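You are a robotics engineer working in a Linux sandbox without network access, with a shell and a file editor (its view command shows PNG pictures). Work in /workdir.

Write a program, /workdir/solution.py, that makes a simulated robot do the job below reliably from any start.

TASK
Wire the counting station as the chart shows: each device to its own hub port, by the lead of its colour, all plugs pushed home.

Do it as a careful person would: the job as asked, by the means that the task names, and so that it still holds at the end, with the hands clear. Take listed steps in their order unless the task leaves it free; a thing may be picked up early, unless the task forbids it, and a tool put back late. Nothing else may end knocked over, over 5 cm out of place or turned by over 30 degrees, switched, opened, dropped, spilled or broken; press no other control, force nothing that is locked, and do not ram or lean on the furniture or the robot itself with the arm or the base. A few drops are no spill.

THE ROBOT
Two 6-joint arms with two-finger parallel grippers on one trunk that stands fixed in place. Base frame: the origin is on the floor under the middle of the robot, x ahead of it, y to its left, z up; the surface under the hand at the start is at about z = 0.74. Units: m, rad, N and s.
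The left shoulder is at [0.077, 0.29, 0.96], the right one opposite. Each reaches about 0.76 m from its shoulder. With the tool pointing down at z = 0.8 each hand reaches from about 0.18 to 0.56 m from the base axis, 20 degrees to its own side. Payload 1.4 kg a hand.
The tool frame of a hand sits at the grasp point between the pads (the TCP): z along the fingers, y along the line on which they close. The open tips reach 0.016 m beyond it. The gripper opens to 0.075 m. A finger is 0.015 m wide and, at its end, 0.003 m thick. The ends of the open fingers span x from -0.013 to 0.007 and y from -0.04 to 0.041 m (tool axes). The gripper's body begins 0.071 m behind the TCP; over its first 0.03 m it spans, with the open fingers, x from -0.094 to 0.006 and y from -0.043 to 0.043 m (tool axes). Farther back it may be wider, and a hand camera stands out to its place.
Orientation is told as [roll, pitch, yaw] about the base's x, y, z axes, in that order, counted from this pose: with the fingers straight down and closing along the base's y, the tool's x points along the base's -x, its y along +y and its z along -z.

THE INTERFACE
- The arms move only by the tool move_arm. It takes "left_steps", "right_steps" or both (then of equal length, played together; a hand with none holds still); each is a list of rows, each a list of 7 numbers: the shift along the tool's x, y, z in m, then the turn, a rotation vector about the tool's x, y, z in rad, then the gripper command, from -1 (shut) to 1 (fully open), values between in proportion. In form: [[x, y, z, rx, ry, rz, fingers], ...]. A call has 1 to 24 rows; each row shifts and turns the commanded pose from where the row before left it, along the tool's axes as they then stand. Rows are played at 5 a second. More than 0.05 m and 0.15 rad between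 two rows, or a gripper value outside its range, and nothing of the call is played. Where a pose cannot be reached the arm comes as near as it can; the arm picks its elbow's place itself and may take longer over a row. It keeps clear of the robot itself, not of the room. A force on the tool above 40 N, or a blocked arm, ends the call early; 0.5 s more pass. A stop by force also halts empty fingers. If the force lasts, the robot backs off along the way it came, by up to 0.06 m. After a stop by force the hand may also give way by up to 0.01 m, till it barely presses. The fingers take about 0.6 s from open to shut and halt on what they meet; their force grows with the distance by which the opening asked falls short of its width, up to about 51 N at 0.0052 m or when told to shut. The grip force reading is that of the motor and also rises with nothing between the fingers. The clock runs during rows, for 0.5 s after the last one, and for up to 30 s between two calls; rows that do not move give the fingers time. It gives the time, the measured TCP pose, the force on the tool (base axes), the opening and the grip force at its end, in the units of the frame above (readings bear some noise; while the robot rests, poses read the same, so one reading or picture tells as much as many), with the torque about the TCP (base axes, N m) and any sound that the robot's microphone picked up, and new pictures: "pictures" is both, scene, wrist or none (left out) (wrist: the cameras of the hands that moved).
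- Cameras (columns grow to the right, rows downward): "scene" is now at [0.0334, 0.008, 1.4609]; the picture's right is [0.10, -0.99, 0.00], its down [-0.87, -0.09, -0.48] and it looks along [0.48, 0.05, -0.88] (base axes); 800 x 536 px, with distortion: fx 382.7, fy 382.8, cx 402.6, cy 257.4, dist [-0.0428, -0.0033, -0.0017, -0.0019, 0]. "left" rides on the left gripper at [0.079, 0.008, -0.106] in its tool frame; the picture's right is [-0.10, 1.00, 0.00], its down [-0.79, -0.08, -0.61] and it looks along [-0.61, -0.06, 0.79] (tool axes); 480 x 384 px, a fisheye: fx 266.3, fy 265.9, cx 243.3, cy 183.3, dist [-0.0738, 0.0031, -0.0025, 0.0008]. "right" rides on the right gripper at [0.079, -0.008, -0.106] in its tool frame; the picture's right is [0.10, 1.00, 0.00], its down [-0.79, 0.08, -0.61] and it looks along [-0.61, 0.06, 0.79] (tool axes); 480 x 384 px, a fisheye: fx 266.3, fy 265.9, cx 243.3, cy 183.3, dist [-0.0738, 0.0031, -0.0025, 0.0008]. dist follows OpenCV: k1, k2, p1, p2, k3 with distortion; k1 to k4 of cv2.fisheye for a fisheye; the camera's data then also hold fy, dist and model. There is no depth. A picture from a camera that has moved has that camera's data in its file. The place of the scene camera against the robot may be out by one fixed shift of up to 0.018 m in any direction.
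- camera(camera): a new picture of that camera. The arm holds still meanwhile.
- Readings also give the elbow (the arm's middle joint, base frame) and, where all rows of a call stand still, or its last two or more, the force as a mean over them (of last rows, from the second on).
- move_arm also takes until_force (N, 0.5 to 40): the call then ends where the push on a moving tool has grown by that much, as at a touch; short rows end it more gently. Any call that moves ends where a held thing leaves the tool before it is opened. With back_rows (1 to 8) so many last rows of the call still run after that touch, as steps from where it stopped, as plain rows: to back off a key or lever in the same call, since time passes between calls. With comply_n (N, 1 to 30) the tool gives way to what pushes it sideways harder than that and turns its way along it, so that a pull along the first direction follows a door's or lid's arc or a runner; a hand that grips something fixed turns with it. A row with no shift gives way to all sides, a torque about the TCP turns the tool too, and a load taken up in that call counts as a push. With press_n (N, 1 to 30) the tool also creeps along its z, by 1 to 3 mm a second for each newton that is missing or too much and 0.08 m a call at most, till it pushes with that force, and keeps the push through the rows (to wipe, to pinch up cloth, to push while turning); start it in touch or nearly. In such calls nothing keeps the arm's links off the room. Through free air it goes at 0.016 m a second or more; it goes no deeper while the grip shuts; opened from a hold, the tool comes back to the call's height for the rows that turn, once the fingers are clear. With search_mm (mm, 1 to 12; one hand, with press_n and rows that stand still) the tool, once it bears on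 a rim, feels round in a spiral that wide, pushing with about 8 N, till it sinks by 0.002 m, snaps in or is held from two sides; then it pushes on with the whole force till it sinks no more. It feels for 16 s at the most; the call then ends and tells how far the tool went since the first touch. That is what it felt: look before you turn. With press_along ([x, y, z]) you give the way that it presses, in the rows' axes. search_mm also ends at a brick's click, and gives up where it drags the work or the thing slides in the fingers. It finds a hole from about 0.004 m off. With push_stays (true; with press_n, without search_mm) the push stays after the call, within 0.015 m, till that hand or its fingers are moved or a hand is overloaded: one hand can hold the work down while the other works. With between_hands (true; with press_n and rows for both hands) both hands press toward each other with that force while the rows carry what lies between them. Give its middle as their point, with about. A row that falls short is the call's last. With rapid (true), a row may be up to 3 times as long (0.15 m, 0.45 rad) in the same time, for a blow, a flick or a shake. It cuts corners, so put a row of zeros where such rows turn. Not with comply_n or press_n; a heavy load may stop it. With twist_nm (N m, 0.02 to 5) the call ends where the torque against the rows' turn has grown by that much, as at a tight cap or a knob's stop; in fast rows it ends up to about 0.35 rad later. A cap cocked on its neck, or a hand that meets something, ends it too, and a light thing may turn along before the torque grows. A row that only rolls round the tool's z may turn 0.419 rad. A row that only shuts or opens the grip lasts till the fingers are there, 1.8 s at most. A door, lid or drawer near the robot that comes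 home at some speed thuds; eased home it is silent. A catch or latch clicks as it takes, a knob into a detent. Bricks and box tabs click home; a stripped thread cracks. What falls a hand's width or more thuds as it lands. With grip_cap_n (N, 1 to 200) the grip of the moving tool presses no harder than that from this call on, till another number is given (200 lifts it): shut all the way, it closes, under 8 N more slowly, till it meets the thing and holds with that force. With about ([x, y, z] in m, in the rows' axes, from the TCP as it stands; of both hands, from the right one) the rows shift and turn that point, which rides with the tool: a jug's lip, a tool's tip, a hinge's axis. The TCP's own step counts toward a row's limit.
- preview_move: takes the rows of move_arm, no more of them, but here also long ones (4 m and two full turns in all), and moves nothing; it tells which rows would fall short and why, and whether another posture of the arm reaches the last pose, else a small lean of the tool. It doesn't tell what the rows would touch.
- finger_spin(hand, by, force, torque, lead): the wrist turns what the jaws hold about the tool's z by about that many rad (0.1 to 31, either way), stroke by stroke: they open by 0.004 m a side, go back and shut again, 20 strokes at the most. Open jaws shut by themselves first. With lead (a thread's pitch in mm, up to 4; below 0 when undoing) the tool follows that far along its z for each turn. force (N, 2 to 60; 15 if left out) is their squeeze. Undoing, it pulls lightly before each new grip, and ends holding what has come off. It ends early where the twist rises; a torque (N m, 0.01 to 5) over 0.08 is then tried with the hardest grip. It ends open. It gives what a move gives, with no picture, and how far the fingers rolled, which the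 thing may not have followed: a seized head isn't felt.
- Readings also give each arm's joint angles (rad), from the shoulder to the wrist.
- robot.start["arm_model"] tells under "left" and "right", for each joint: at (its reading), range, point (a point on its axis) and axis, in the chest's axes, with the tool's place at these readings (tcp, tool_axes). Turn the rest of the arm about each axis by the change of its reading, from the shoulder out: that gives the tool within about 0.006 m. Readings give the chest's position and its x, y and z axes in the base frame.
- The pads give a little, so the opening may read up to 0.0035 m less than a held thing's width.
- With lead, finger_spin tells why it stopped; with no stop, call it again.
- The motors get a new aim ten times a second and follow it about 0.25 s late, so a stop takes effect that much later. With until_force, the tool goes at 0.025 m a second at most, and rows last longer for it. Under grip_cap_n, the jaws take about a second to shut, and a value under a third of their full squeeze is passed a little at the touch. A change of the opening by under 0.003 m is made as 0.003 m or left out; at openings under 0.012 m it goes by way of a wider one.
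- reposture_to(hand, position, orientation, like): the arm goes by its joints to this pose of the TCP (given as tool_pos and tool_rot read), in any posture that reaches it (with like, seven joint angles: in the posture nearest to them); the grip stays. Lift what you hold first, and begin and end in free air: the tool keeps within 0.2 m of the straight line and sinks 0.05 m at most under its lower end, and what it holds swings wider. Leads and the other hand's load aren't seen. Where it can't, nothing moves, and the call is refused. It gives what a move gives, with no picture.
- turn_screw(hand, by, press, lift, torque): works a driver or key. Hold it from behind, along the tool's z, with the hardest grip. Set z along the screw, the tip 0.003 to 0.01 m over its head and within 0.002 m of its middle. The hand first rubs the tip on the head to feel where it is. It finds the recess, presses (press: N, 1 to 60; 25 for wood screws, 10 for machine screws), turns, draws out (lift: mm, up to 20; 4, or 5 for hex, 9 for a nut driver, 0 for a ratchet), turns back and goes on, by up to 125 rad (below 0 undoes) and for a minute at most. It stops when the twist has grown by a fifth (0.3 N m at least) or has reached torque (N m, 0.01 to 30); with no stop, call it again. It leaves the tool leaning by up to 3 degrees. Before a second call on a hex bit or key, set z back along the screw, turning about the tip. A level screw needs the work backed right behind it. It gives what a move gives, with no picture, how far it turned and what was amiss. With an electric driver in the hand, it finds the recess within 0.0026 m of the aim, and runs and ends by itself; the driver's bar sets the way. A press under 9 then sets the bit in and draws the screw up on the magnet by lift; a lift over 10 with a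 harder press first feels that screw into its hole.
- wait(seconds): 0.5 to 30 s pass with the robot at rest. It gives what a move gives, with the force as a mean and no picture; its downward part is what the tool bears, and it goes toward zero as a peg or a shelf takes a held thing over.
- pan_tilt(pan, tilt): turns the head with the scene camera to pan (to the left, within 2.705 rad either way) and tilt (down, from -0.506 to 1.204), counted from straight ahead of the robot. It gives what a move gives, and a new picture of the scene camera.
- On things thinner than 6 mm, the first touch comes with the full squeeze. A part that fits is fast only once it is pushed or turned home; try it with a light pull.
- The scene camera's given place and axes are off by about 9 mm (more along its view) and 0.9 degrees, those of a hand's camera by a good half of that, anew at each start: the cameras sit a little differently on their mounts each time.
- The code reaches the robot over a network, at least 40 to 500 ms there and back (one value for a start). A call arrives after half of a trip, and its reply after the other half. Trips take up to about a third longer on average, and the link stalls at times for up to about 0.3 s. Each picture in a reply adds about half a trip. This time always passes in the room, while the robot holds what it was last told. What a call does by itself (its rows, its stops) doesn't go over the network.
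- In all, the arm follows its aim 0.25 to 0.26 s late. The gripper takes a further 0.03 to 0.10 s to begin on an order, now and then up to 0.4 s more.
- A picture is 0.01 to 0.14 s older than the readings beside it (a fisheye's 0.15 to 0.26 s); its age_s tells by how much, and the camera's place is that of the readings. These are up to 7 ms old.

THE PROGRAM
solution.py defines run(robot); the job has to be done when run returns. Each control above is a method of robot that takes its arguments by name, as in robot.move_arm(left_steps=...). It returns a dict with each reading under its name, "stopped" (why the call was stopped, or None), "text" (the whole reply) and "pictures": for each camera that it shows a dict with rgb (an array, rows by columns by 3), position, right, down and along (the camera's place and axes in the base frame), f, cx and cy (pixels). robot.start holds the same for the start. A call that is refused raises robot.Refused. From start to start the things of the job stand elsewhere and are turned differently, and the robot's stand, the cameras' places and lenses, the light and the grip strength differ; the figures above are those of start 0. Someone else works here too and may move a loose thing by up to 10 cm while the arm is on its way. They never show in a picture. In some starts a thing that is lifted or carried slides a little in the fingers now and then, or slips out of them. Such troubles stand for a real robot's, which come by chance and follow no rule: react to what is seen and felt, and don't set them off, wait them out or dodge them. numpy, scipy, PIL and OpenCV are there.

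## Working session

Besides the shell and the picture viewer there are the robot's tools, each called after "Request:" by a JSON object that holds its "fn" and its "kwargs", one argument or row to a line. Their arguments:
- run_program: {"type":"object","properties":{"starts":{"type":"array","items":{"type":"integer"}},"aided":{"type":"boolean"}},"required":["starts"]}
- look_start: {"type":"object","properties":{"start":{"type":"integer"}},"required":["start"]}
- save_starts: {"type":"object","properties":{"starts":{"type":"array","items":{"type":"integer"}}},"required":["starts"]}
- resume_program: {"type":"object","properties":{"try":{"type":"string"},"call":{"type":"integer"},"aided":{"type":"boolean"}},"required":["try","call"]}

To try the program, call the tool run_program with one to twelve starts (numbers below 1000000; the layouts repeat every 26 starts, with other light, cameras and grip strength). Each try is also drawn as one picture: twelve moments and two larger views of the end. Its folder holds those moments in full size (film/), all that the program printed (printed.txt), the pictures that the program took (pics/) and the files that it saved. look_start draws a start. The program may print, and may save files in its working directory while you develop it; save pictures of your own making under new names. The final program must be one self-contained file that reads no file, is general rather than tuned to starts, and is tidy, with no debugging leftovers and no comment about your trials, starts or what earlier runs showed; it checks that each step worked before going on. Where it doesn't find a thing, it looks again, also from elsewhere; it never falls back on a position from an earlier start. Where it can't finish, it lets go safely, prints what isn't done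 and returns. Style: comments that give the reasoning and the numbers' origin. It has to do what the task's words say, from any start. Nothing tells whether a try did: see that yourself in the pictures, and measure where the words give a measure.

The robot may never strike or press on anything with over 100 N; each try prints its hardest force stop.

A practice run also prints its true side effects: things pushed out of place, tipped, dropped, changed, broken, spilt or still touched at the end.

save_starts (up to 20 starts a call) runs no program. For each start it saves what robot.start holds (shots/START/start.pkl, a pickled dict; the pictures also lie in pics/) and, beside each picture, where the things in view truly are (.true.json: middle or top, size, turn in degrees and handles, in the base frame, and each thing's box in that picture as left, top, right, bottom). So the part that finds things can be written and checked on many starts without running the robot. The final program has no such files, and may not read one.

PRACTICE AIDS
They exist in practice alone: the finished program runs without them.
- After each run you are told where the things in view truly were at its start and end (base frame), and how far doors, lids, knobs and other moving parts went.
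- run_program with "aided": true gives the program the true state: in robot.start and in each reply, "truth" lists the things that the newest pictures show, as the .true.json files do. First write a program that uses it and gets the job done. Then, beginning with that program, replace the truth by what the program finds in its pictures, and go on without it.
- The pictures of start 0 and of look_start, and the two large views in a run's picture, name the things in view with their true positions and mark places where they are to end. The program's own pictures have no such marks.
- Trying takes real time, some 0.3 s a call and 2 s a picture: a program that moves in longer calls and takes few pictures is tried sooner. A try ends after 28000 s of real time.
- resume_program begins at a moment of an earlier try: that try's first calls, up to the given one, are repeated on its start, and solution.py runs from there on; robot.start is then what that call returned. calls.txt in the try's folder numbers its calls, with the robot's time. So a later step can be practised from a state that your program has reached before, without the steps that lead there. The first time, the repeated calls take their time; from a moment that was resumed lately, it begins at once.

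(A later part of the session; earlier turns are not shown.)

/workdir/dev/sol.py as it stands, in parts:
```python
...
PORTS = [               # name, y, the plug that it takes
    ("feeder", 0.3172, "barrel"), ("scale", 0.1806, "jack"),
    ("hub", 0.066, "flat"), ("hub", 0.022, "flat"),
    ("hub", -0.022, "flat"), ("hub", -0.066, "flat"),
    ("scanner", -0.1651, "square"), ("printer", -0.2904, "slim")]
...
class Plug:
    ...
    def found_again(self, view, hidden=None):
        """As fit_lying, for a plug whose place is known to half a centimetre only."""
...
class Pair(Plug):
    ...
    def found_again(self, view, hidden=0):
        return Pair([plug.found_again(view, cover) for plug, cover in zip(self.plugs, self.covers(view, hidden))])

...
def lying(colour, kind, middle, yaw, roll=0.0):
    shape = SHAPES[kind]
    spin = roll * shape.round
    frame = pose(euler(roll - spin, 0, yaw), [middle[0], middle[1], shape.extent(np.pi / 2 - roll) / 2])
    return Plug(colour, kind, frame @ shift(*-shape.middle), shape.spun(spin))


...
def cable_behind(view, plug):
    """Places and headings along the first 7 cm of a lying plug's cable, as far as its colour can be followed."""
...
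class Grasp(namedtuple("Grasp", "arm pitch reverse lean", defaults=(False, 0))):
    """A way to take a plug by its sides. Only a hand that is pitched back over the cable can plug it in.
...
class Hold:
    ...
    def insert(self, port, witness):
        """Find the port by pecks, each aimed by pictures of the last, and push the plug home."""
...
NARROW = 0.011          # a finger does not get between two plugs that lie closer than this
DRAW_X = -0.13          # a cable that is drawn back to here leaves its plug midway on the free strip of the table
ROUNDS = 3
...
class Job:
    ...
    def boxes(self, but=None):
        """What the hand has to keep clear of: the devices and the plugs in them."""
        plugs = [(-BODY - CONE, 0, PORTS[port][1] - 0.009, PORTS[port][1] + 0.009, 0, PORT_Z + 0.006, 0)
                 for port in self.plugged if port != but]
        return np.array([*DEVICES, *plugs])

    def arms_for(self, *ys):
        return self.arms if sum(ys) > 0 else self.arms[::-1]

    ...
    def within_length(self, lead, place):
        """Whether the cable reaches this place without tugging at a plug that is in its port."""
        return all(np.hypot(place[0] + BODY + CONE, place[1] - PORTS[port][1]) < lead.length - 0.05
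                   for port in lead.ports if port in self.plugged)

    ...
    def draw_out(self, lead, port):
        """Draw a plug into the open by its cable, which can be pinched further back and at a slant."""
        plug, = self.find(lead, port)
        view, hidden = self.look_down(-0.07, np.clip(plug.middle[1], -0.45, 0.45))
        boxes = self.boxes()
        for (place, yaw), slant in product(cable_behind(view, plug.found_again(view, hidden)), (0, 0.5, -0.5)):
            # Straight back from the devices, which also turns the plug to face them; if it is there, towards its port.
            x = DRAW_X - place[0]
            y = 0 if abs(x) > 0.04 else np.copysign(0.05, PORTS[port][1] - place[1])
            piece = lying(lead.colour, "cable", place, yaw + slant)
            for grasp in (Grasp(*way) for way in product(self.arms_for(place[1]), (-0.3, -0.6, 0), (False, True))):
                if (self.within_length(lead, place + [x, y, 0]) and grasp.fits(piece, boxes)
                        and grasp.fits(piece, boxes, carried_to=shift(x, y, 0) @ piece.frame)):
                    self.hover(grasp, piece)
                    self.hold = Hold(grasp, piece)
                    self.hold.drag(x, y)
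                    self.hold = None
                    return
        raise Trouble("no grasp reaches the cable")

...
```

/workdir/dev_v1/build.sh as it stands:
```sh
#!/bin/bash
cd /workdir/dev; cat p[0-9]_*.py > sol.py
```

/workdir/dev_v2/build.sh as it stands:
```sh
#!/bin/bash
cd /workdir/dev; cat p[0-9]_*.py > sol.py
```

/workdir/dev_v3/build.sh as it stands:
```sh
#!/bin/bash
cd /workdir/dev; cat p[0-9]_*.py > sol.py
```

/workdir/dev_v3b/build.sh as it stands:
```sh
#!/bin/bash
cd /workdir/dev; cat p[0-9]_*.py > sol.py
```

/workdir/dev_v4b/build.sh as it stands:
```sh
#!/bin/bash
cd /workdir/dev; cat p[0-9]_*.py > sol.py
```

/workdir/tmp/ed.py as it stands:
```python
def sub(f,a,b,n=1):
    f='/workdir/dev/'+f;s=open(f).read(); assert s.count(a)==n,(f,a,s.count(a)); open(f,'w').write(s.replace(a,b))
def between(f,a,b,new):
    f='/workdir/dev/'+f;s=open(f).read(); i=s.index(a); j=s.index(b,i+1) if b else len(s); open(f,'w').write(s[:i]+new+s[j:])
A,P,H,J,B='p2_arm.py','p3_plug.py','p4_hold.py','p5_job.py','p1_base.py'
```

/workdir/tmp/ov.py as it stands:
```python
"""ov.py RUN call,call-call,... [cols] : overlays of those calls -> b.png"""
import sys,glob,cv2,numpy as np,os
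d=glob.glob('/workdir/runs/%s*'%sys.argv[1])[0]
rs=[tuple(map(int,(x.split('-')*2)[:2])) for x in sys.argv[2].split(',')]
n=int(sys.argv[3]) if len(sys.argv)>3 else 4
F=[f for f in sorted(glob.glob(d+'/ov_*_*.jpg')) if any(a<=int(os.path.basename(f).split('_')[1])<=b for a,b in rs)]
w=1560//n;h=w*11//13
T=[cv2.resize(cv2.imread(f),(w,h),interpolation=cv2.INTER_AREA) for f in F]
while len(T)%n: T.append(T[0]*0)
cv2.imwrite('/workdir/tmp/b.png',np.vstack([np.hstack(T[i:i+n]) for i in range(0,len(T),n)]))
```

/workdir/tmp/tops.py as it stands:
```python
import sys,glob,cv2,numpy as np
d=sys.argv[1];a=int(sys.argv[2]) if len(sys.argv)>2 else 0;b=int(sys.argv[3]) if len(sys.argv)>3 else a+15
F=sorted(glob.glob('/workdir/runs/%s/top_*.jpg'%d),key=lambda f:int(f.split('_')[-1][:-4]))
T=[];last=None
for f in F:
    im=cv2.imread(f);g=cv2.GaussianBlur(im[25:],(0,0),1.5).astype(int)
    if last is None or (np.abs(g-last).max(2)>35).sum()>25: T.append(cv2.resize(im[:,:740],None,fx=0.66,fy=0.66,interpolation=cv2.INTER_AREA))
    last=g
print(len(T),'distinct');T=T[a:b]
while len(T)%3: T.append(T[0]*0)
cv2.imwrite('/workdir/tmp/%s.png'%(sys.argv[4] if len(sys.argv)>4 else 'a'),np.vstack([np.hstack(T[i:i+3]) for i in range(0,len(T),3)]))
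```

```bash
cd /workdir; cat runs/053_start127/log.txt | cut -c1-200 | tail -52; python3 tmp/tops.py 053_start127
```

```text
 322   760     push barrel 12
 324   765     tip barrel [ 5.2  0.9 -0.1] rpy [ 0.4 -0.3  0.1] m0.79 end [-21.1  -6.3] p-40.5 F [-2.  0. -1.] marks 89
 324   765     push barrel 19
 325   772    ! move_arm None snap []
 331   785   inspect 0 x -1.2 m0.86 marks 208
 334   789 SURVEY home [0, 1, 2, 4, 5, 6, 7]
 334   789   sees radi green flat( -20, 344, -84) s325 f0.56 m0.67
Setback: no grasp reaches the plug
 335   795   inspect 3 none marks 314
 338   800 SURVEY home [0, 1, 2, 4, 5, 6, 7]
 338   800   sees radi green flat( -20, 344, -84) s330 f0.57 m0.66
Setback: no grasp reaches the plug
 339   806   inspect 3 none marks 317
 342   811 SURVEY home [0, 1, 2, 4, 5, 6, 7]
 342   811   sees radi green flat( -20, 344, -84) s324 f0.56 m0.66
 343   815   hover green flat( -22, 344, -85) s0 f0.00 m0.92 tilt 3 off [-2.   0.1  0.9] marks 212
 344   819   drag left (-0.6, False, 0) green cable( -27, 373, -39) s0 f0.00 m0.00 -103 0
 351   833   pinch w 0.0022 [-133.3  379.5   17.6] [  0.2 -34.9 -39.3]
 353   836   dragged
 356   840 SURVEY home [0, 1, 2, 4, 5, 6, 7]
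 356   840   sees radi None
 357   844   sees fish green flat( -16, 333, -66) s340 f0.59 m0.68
Setback: no grasp reaches the plug
 358   848   inspect 3 none marks 307
 361   853 SURVEY home [0, 1, 2, 4, 5, 6, 7]
 361   853   sees radi None
 362   858   sees fish green flat( -16, 333, -67) s334 f0.58 m0.67
Setback: no grasp reaches the plug
 363   862   inspect 3 none marks 306
 366   867 SURVEY home [0, 1, 2, 4, 5, 6, 7]
 366   867   sees radi None
 367   871   sees fish green flat( -16, 333, -67) s320 f0.57 m0.63
 368   874   hover green flat( -16, 333, -67) s0 f0.00 m0.76 tilt 1 off [-0.   0.5  0.3] marks 211
 369   877   drag left (-0.6, False, 0) green cable( -29, 359, -21) s0 f0.00 m0.00 -101 0
 376   896   pinch w 0.0 [-130.1  362.7   16.9] [  0.9 -35.1 -22.5]
 378   899   dragged
 381   902 SURVEY home [0, 1, 2, 4, 5, 6, 7]
 381   902   sees radi green flat( -43, 351, -82) s482 f0.77 m0.82
 382   908   hover green flat( -43, 351, -81) s0 f0.00 m0.86 tilt -3 off [-0.2  0.1 -1.2] marks 63
 383   911   hover green flat( -43, 352, -81) s0 f0.00 m0.91 tilt -2 off [0.3 1.1 0.6] marks 74
 386   916   takefit flat along 0.0025 marks 17 m 0.96 loose 0.96 moved [ 0.  -0.1  0.1] [ 0.  -0.1  0.1] [(np.float64(0.96), 51)]
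 388   921   took left pitch (-0.7, False, 0) green flat( -43, 352, -81) s0 f0.00 m0.96 w 15.5 held [-10.8   0.   25.2] [180.  -42.9 180. ] end in plug [-17.8   0.   -4. ]
 388   921   carry left flat [-52.1  22.   45.1] [  0.  -42.9   0. ] (0.085, True)
 393   932     tip flat [-19.   -0.2   2.9] rpy [-0.4 -0.6 -0.1] m0.84 end [-16.   -3.7] p-42.4 F [-0. -0.  1.] marks 136
 395   936     tip flat [-4.8 -1.4  1.3] rpy [-0.4 -0.4  0. ] m0.83 end [-16.4  -3.4] p-42.3 F [-1. -0. -1.] marks 106
 397   941     tip flat [2.8 0.4 0.1] rpy [ 0.2 -0.5  0. ] m0.79 end [-16.5  -3.7] p-42.0 F [-7.  0.  0.] marks 103
 397   941     push flat 12
 399   945     tip flat [4.9 0.4 0.3] rpy [ 0.2 -1.1  0.1] m0.82 end [-16.5  -3.7] p-41.5 F [-3. -1.  2.] marks 112
 399   945     push flat 19
 400   951    ! move_arm None snap []
 406   963   inspect 3 x -0.1 m0.94 marks 310
 406   963 END home [0, 1, 2, 3, 4, 5, 6, 7] cpu 14 MB 186
4 distinct
```

View /workdir/tmp/a.png

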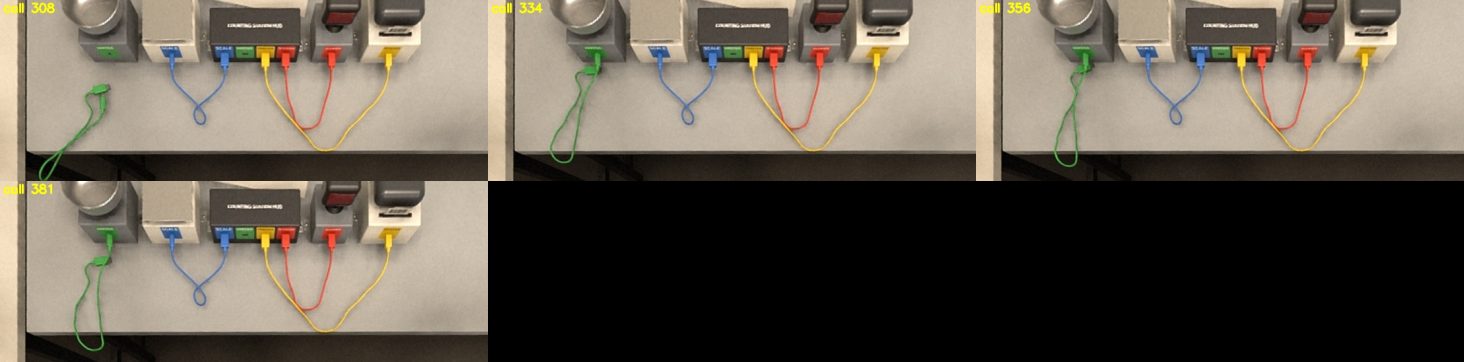

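View /workdir/runs/053_start127/film.png

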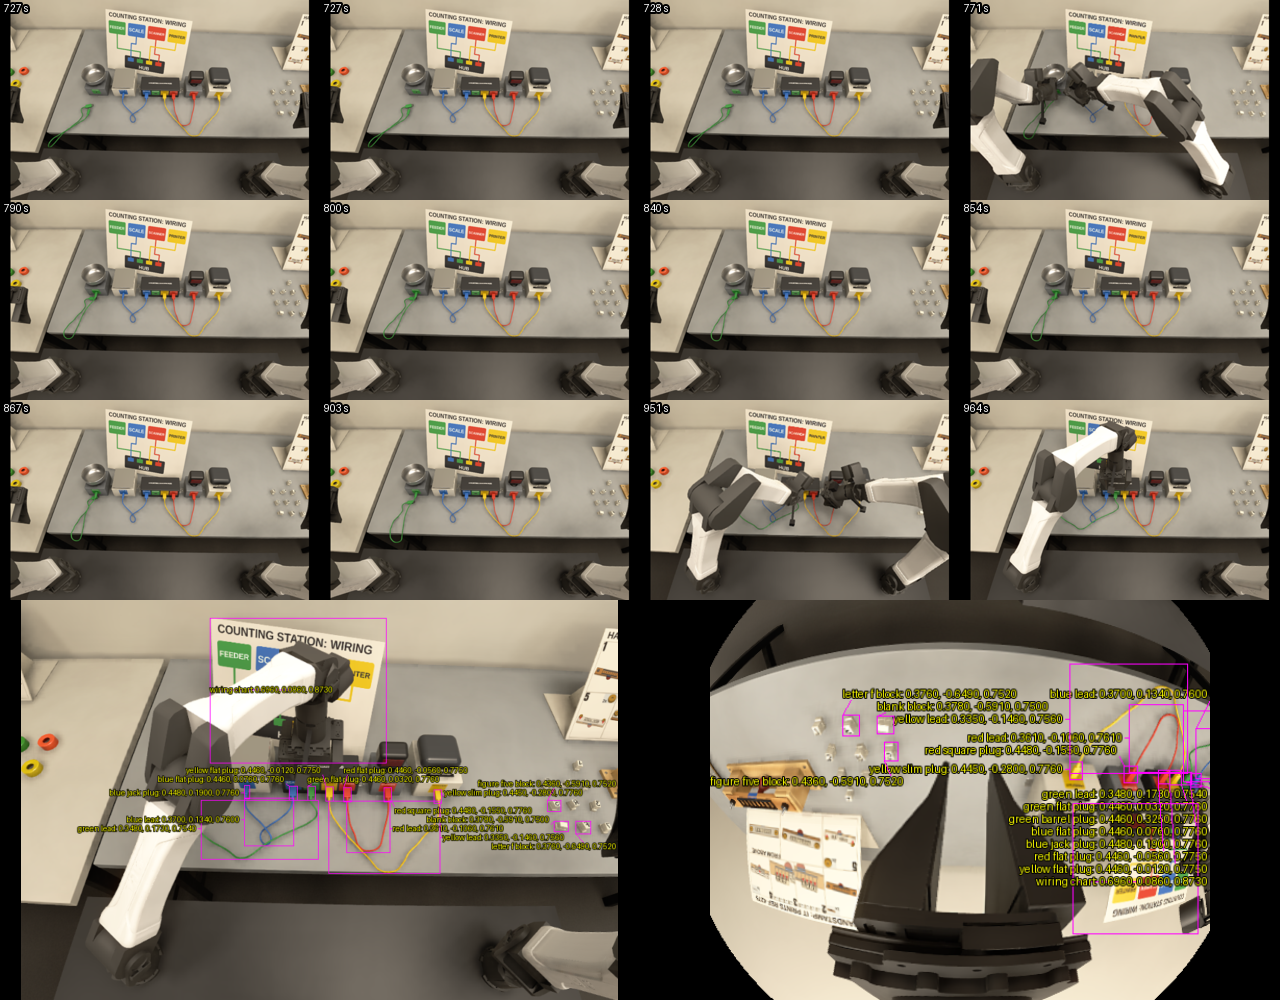

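```bash
cd /workdir; ls runs/053_start127/film; sed -n '343,380p' runs/053_start127/calls.txt | cut -c1-100 | tr '\n' ';'; python3 tmp/ov.py 053_start127 343-378 3
```

```text
00_727s.png
01_727s.png
02_728s.png
03_771s.png
04_790s.png
05_800s.png
06_840s.png
07_854s.png
08_867s.png
09_903s.png
10_951s.png
11_964s.png
343 815.0 s move_arm;344 819.0 s move_arm;345 820.8 s move_arm;346 822.0 s move_arm;347 823.7 s move_arm;348 824.9 s move_arm;349 828.2 s move_arm;350 829.6 s move_arm;351 832.7 s move_arm;352 834.2 s move_arm;353 835.7 s move_arm;354 838.5 s move_arm;355 839.7 s reposture_to;356 840.2 s camera;357 844.1 s move_arm;358 848.2 s move_arm;359 852.1 s move_arm;360 853.2 s reposture_to;361 853.6 s camera;362 857.6 s move_arm;363 861.5 s move_arm;364 865.5 s move_arm;365 866.7 s reposture_to;366 867.1 s camera;367 871.0 s move_arm;368 873.6 s move_arm;369 877.3 s move_arm;370 879.1 s move_arm;371 880.5 s move_arm;372 882.7 s move_arm;373 884.1 s move_arm;374 891.0 s move_arm;375 892.4 s move_arm;376 895.6 s move_arm;377 897.1 s move_arm;378 898.7 s move_arm;379 901.0 s move_arm;380 902.2 s reposture_to;
```

View /workdir/tmp/b.png

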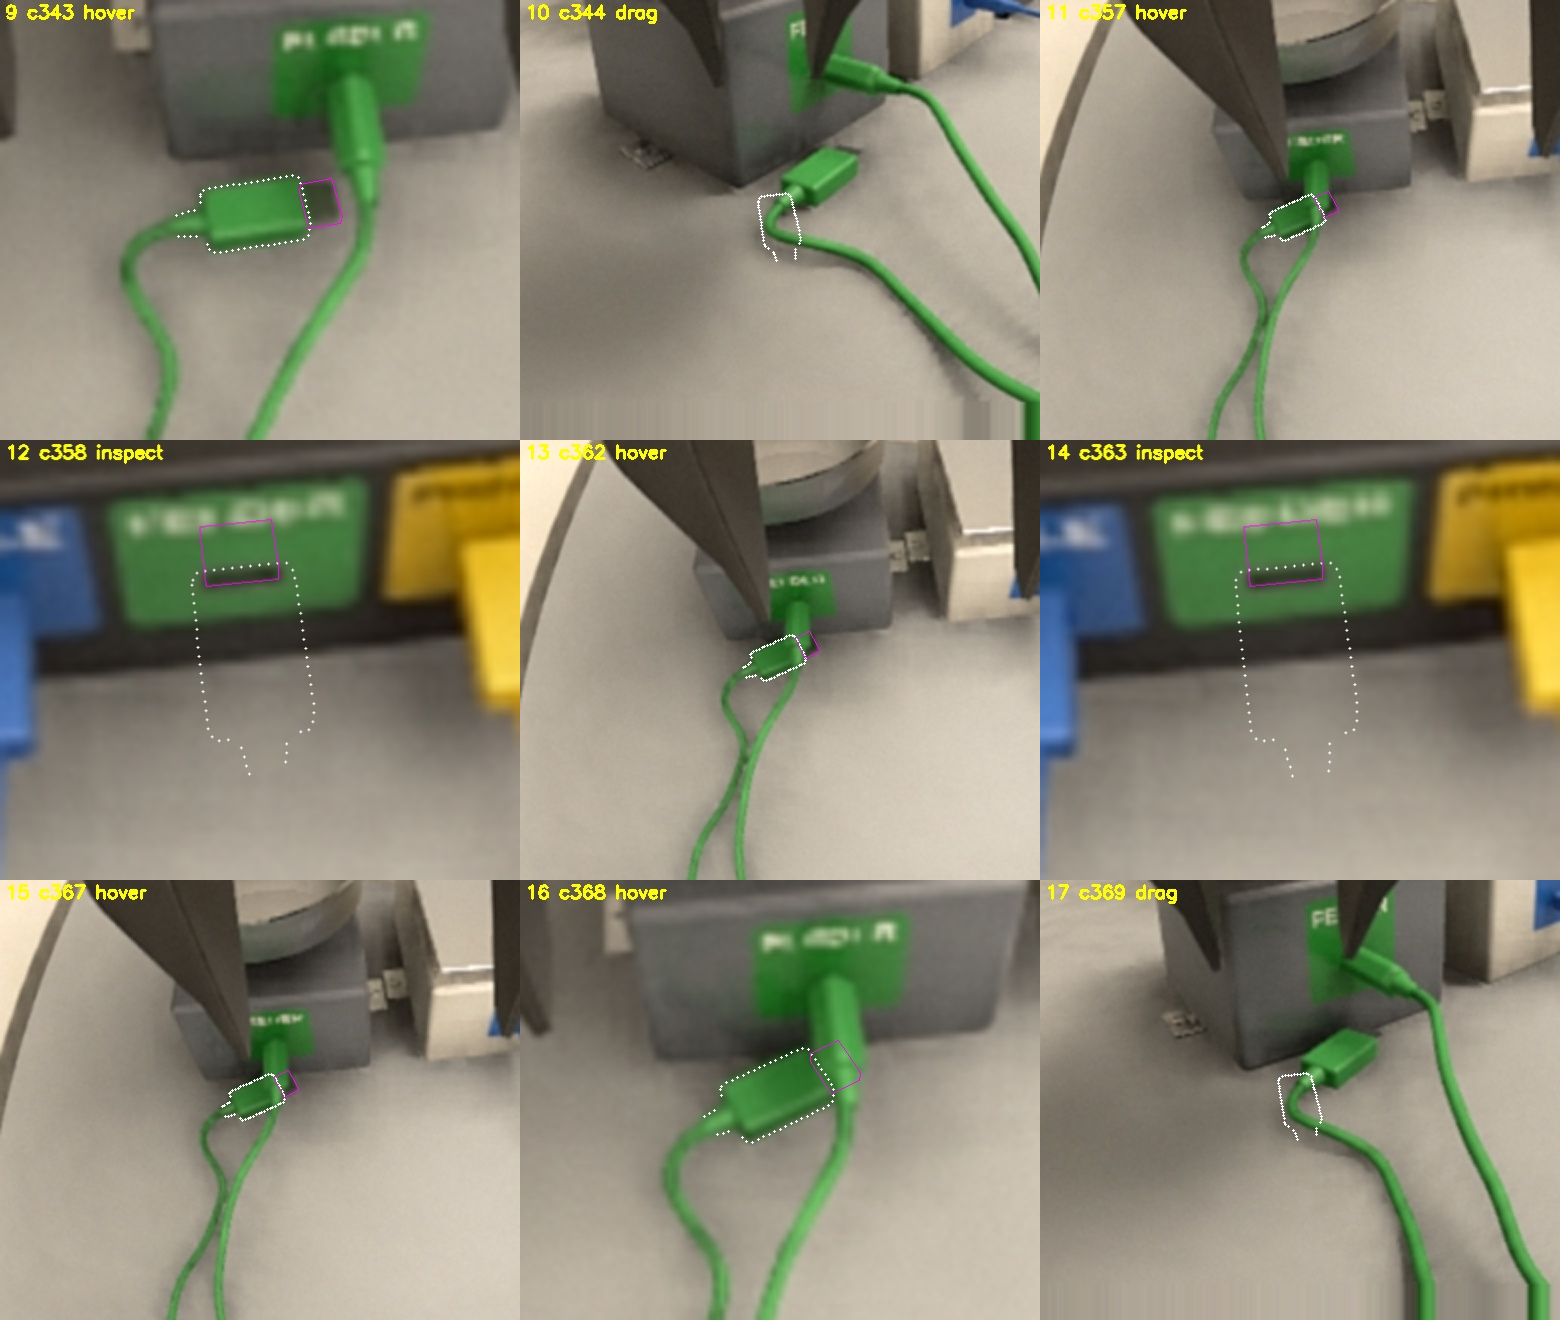

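```bash
cd /workdir; cat > tmp/e3.py <<'EOF'
import sys; sys.path.insert(0,'/workdir/tmp')
from ed import *
between(J,'''        boxes = self.boxes()
        for (place, yaw), slant in product(cable_behind''','''                if (self.within_length(lead, place +''','''        boxes, cable = self.boxes(), list(cable_behind(view, plug.found_again(view, hidden)))
        for aside, (place, yaw), slant in product((0.06, -0.06), cable, (0, 0.5, -0.5)):
            # Drawn straight back, the lead's loop would spring it forward again; so rather open that loop as well.
            x, y = DRAW_X - place[0], aside * np.sign(place[1] - PORTS[sum(lead.ports) - port][1])
            piece = lying(lead.colour, "cable", place, yaw + slant)
            for grasp in (Grasp(*way) for way in product(self.arms_for(place[1]), (-0.3, -0.6, 0), (False, True))):
''')
sub(J,'''DRAW_X = -0.13          # a cable''','''DRAW_X = -0.11          # a cable''')
EOF
python3 tmp/e3.py && bash dev/build.sh
```

```text
(no output)
```

Request:
{"fn": "resume_program", "kwargs": {
  "try": "050_start127",
  "call": 307
}}

```text
start 127: the program ran to its end; ended at 902 s after 74 calls; force stops 0; side effects: none; picture: runs/054_start127/film.png
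truly, at the start (base frame, m): green lead middle [0.529, 0.42, 0.742]; green flat plug middle [0.419, 0.338, 0.745], turned 85.0 degrees; green barrel plug middle [0.423, 0.386, 0.745], turned 85.0 degrees; blue lead middle [0.397, -0.09, 0.742]; blue flat plug middle [0.366, 0.0, 0.745], turned 5.0 degrees; blue jack plug middle [0.414, 0.007, 0.745], turned 5.0 degrees; red lead middle [0.391, 0.185, 0.742]; red flat plug middle [0.417, 0.097, 0.745], turned -179.0 degrees; red square plug middle [0.369, 0.094, 0.746], turned -179.0 degrees; yellow lead middle [0.601, -0.395, 0.742]; yellow flat plug middle [0.472, -0.428, 0.745], turned 94.0 degrees; yellow slim plug middle [0.47, -0.38, 0.744], turned 94.0 degrees; wiring chart middle [0.696, 0.086, 0.873], turned -101.0 degrees
truly, at the end (base frame, m): green lead middle [0.351, 0.17, 0.753]; green flat plug middle [0.446, 0.032, 0.776], turned -90.0 degrees; green barrel plug middle [0.446, 0.325, 0.776], turned 89.0 degrees; blue lead middle [0.37, 0.134, 0.76]; blue flat plug middle [0.446, 0.076, 0.776], turned -90.0 degrees; blue jack plug middle [0.448, 0.19, 0.776], turned -90.0 degrees; red lead middle [0.361, -0.106, 0.761]; red flat plug middle [0.446, -0.056, 0.775], turned -90.0 degrees; red square plug middle [0.448, -0.155, 0.776], turned -90.0 degrees; yellow lead middle [0.335, -0.146, 0.756]; yellow flat plug middle [0.446, -0.012, 0.775], turned -90.0 degrees; yellow slim plug middle [0.445, -0.28, 0.776], turned -90.0 degrees; wiring chart middle [0.696, 0.086, 0.873], turned -101.0 degrees; blank block middle [0.378, -0.591, 0.75], turned -13.0 degrees; letter f block middle [0.376, -0.649, 0.752], turned -78.0 degrees; figure five block middle [0.436, -0.591, 0.752], turned -84.0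 degrees
```

```bash
cd /workdir; cat runs/054_start127/log.txt | cut -c1-200 | tail -42; python3 tmp/tops.py 054_start127
```

```text
 309   734   hover green barrel( -99, 346,  -2) s0 f0.00 m0.67 tilt 1 off [-4.8 -0.5  3.5] marks 193
 311   738   takefit barrel along 0.0003 marks 174 m 0.46 loose 0.52 moved [-0.3 -0.1 -0.4] [-1.9  0.4  1. ] [(np.float64(0.46), 21)]
 313   743   took left pitch (-0.7, False, 0) green barrel( -99, 346,  -1) s0 f0.00 m0.46 w 14.1 held [-13.4   0.   19.6] [180.  -36.5 180. ] end in plug [-16.9   0.   -8.1]
 313   743   carry left barrel [-49.4 317.2  41.8] [  0.  -36.5   0. ] (0.048, False)
 318   752     tip barrel [-16.2   0.3  -4.8] rpy [-0.2  5.4 -0. ] m0.82 end [-20.4  -6.3] p-41.6 F [-1. -1.  0.] marks 98
 320   756     tip barrel [-3.3  0.6  1.1] rpy [ 0.  -2.1 -0.3] m0.86 end [-21.   -6.1] p-39.6 F [-0.  0.  0.] marks 93
 322   761     tip barrel [ 3.   1.  -0.4] rpy [0.4 0.4 0.3] m0.82 end [-21.1  -5.8] p-39.9 F [-7.  1. -2.] marks 90
 322   761     push barrel 12
 324   766     tip barrel [ 4.5  0.9 -0.3] rpy [0.6 0.1 0.1] m0.74 end [-21.1  -5.8] p-39.9 F [-2.  0. -0.] marks 87
 324   766     push barrel 19
 325   772    ! move_arm None snap []
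 331   786   inspect 0 x -0.8 m0.89 marks 208
 334   790 SURVEY home [0, 1, 2, 4, 5, 6, 7]
 334   790   sees radi green flat( -24, 341, -93) s295 f0.51 m0.69
Setback: no grasp reaches the plug
 335   797   inspect 3 none marks 311
 338   802 SURVEY home [0, 1, 2, 4, 5, 6, 7]
 338   802   sees radi green flat( -24, 341, -94) s291 f0.50 m0.69
Setback: no grasp reaches the plug
 339   808   inspect 3 none marks 309
 342   813 SURVEY home [0, 1, 2, 4, 5, 6, 7]
 342   813   sees radi None
 343   817   sees fish green flat( -25, 342, -92) s569 f0.84 m0.90
 344   820   hover green flat( -25, 341, -92) s0 f0.00 m0.95 tilt 1 off [ 0.1 -1.   0.1] marks 212
 345   824   drag left (-0.6, False, 0) green cable( -26, 369, -41) s0 f0.00 m0.00 -84 60
 351   836   pinch w 0.0 [-118.   433.1   20. ] [ -1.2 -33.9 -40.7]
 353   839   dragged
 356   844 SURVEY home [0, 1, 2, 4, 5, 6, 7]
 356   844   sees radi green flat( -25, 401, -39) s491 f0.75 m0.85
 357   848   hover green flat( -25, 401, -34) s0 f0.00 m0.84 tilt 0 off [-0.5 -0.2 -0.4] marks 87
 360   853   takefit flat along 0.0003 marks 72 m 0.87 loose 0.86 moved [ 0.  -0.7 -0.1] [-1.2  0.2  0.5] [(np.float64(0.87), 45)]
 362   858   took left pitch (-0.7, False, 0) green flat( -25, 400, -35) s0 f0.00 m0.87 w 15.9 held [-10.7   0.   25. ] [180.  -44.2 180. ] end in plug [-17.5   0.   -4.5]
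 362   858   carry left flat [-52.1  22.   44.5] [  0.  -44.2   0. ] (0.085, True)
 368   870     tip flat [-21.3  -1.4   4.3] rpy [-0.1 -0.3 -0.3] m0.84 end [-13.8  -5.1] p-44.1 F [-1.  0.  1.] marks 128
 370   874     tip flat [-5.9 -1.5  0.6] rpy [-0.1  0.4 -0. ] m0.77 end [-14.   -4.9] p-44.8 F [-1.  0.  1.] marks 104
 372   879     tip flat [2.3 0.3 0.2] rpy [ 0.2 -0.6 -0.1] m0.86 end [-14.1  -4.4] p-44.2 F [-6.  1. -1.] marks 108
 372   879     push flat 12
 374   883     tip flat [ 4.8  0.2 -0.2] rpy [ 0.  -0.5  0.1] m0.73 end [-14.2  -4.4] p-44.4 F [-3.  1.  0.] marks 106
 374   883     push flat 19
 375   889    ! move_arm None snap []
 381   902   inspect 3 x -0.1 m0.93 marks 305
 381   902 END home [0, 1, 2, 3, 4, 5, 6, 7] cpu 12 MB 183
3 distinct
```

View /workdir/tmp/a.png

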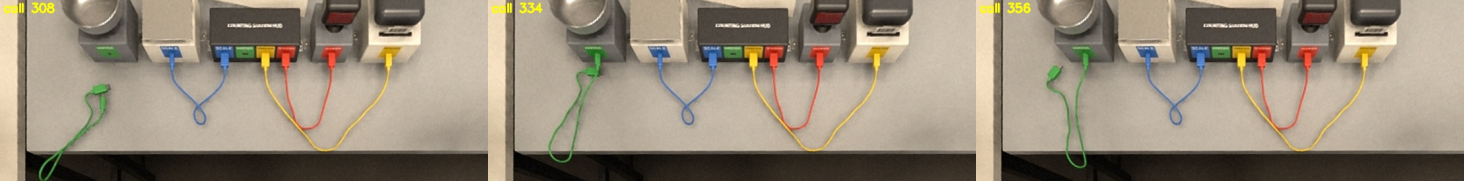

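```bash
cd /workdir; python3 tmp/tops.py 050_start5022; grep -n "yellow\|SURVEY\|Setback\|carry\|part\|END" runs/050_start5022/log.txt | cut -c1-190 | sed -n '/yellow/,$p' | head -70
```

```text
15 distinct
98: 202   380   sees radi yellow flat( -87,-309,-143) s538 f0.82 m0.87 yellow slim(-116,-273,-142) s404 f0.77 m0.88
99: 203   385   hover yellow flat( -88,-310,-142) s0 f0.00 m0.94 tilt 1 off [-1.3 -0.7  0.3] marks 66
100: 203   385   hover yellow slim^4(-117,-272,-144) s0 f0.00 m0.98 tilt 2 off [-0.9  1.2  0.5] marks 66
101: 203   385   pair yellow pair(-102,-292,-143) s0 f0.00 m0.94 w 63.3 gap 33.1 True
103: 207   396   took right pitch (-0.3, True, 0) yellow pair(-102,-292,-143) s0 f0.00 m0.95 w 29.4 held [13.3  0.   8.3] [179.9  16.9   0. ] end in plug [-10.2   0.   -4.9]
104: 207   396   carry right pair [ -93.7 -252.5   29.8] [  0.  -17.2 -99.8] (0.2,)
105: 213   411   part yellow flat(-102,-258,  75) s0 f0.00 m0.75 yellow slim^-16( -83,-259,  94) s0 f0.00 m0.90 gap 2.8
106: 225   426 SURVEY home [1, 2, 5, 6]
107: 225   426   sees radi yellow flat(-109,-243,  83) s540 f0.83 m0.92 yellow slim( -73,-248,  92) s390 f0.77 m0.89
108: 226   433   hover yellow flat(-111,-244,  84) s0 f0.00 m0.96 tilt -1 off [-1.2 -0.9  0.3] marks 117
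109: 226   433   hover yellow slim^6( -74,-248,  93) s0 f0.00 m0.96 tilt -1 off [-1.  -0.   0.6] marks 117
110: 226   433   pair yellow pair( -93,-246,  88) s0 f0.00 m0.96 w 51.9 gap 21.3 True
112: 229   443   took right pitch (-0.3, False, 0) yellow pair( -94,-248,  88) s0 f0.00 m0.91 w 29.3 held [-9.3  0.  15.8] [-180.   -17.1 -180. ] end in plug [-13.6  -0.   -4.4]
113: 229   443   carry right pair [ -73.3 -257.3   29.8] [  0.  -17.2  28.6] (0.1,)
114: 234   452   part yellow flat( -77,-250,  30) s0 f0.00 m0.83 yellow slim( -71,-269,  49) s0 f0.00 m0.94 gap 4.1
115: 244   464 SURVEY home [1, 2, 5, 6]
116: 244   464   sees radi yellow flat( -67,-227,  47) s535 f0.82 m0.94 yellow slim( -53,-279,  41) s420 f0.78 m0.92
117: 245   464 SURVEY home [1, 2, 5, 6]
118: 245   464   sees radi yellow flat( -67,-227,  47) s533 f0.82 m0.94 yellow slim( -53,-279,  41) s424 f0.79 m0.93
119: 246   471   hover yellow slim^-7( -55,-282,  40) s0 f0.00 m0.95 tilt -0 off [-2.6 -2.6  1.4] marks 201
122: 254   482   took right pitch (-0.7, False, 0) yellow slim( -55,-282,  41) s0 f0.00 m0.88 w 11.8 held [-10.7   0.   24.1] [180.  -40.5 180. ] end in plug [-17.2   0.   -4.1]
123: 254   482   carry right slim [ -48.8 -290.4   45.3] [  0.  -40.5   0. ] (0.048, False)
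132: 275   520 SURVEY home [1, 2, 5, 6, 7]
133: 275   520   sees radi yellow flat( -67,-227,  48) s541 f0.84 m0.92
134: 276   525   hover yellow flat( -68,-229,  48) s0 f0.00 m0.78 tilt 1 off [-1.7 -1.9  0.9] marks 158
136: 281   532   took right pitch (-0.7, False, 0) yellow flat( -69,-229,  48) s0 f0.00 m0.78 w 15.8 held [-10.7   0.   24.6] [180.  -40.8 180. ] end in plug [-17.5   0.   -3.7]
137: 281   532   carry right flat [-51.2 -22.   45.6] [  0.  -40.8   0. ] (0.085, True)
146: 302   569 SURVEY home [1, 2, 4, 5, 6, 7]
153: 307   584   carry left pair [-85.7 347.9  29.8] [  0.  -17.2 122.7] (0.2,)
154: 313   600   part green flat( -82, 357, -57) s0 f0.00 m0.00 green barrel( -95, 348, -57) s0 f0.00 m0.00 gap 2.0
155: 324   615 SURVEY home [1, 2, 4, 5, 6, 7]
162: 329   631   carry left pair [-77.6 354.5  29. ] [  0.  -34.4 -28.6] (0.1,)
163: 334   639   part green flat( -70, 358, -29) s0 f0.00 m0.00 green barrel( -78, 345, -29) s0 f0.00 m0.00 gap 2.0
164: 345   652 SURVEY home [1, 2, 4, 5, 6, 7]
166: 346   652 SURVEY home [1, 2, 4, 5, 6, 7]
171: 352   665   carry left barrel [-50.6 317.2  44.7] [  0. -42.   0.] (0.048, False)
182: 376   710 SURVEY home [0, 1, 2, 4, 5, 6, 7]
187: 382   722   carry left flat [-50.1  22.   46.2] [  0. -39.   0.] (0.085, True)
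205: 408   775 END home [0, 1, 2, 3, 4, 5, 6, 7] cpu 55 MB 195
```

View /workdir/tmp/a.png

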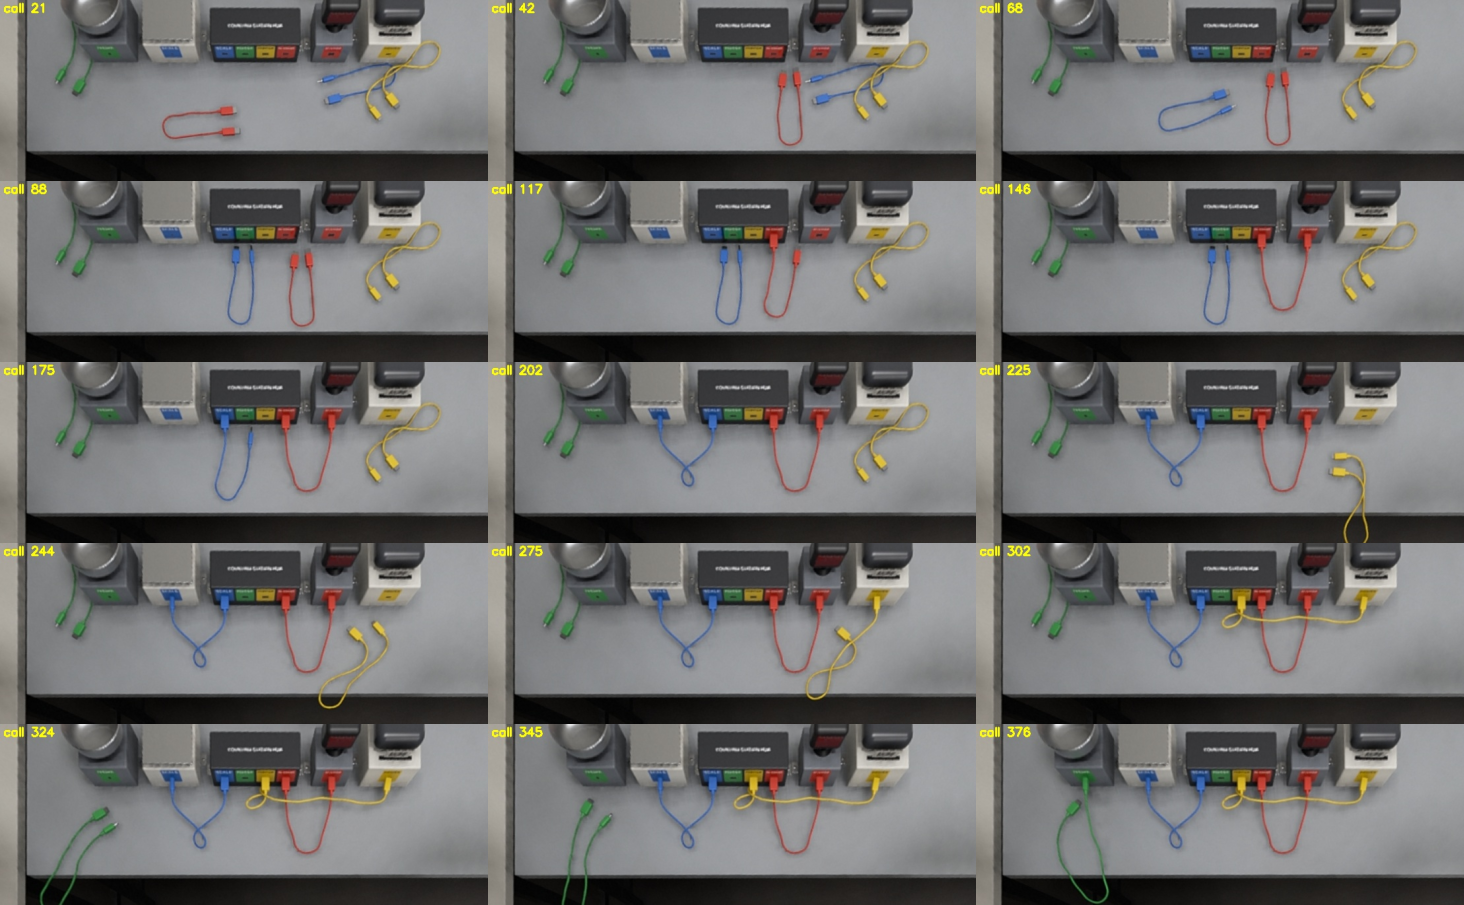

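```bash
cd /workdir; cp tmp/stub.py solution.py; cat solution.py; awk 'length>120' dev/sol.py
```

```text
import sys; sys.path.insert(0,'/workdir/dev')
import harness
def run(robot):
    harness.whole(robot)
```

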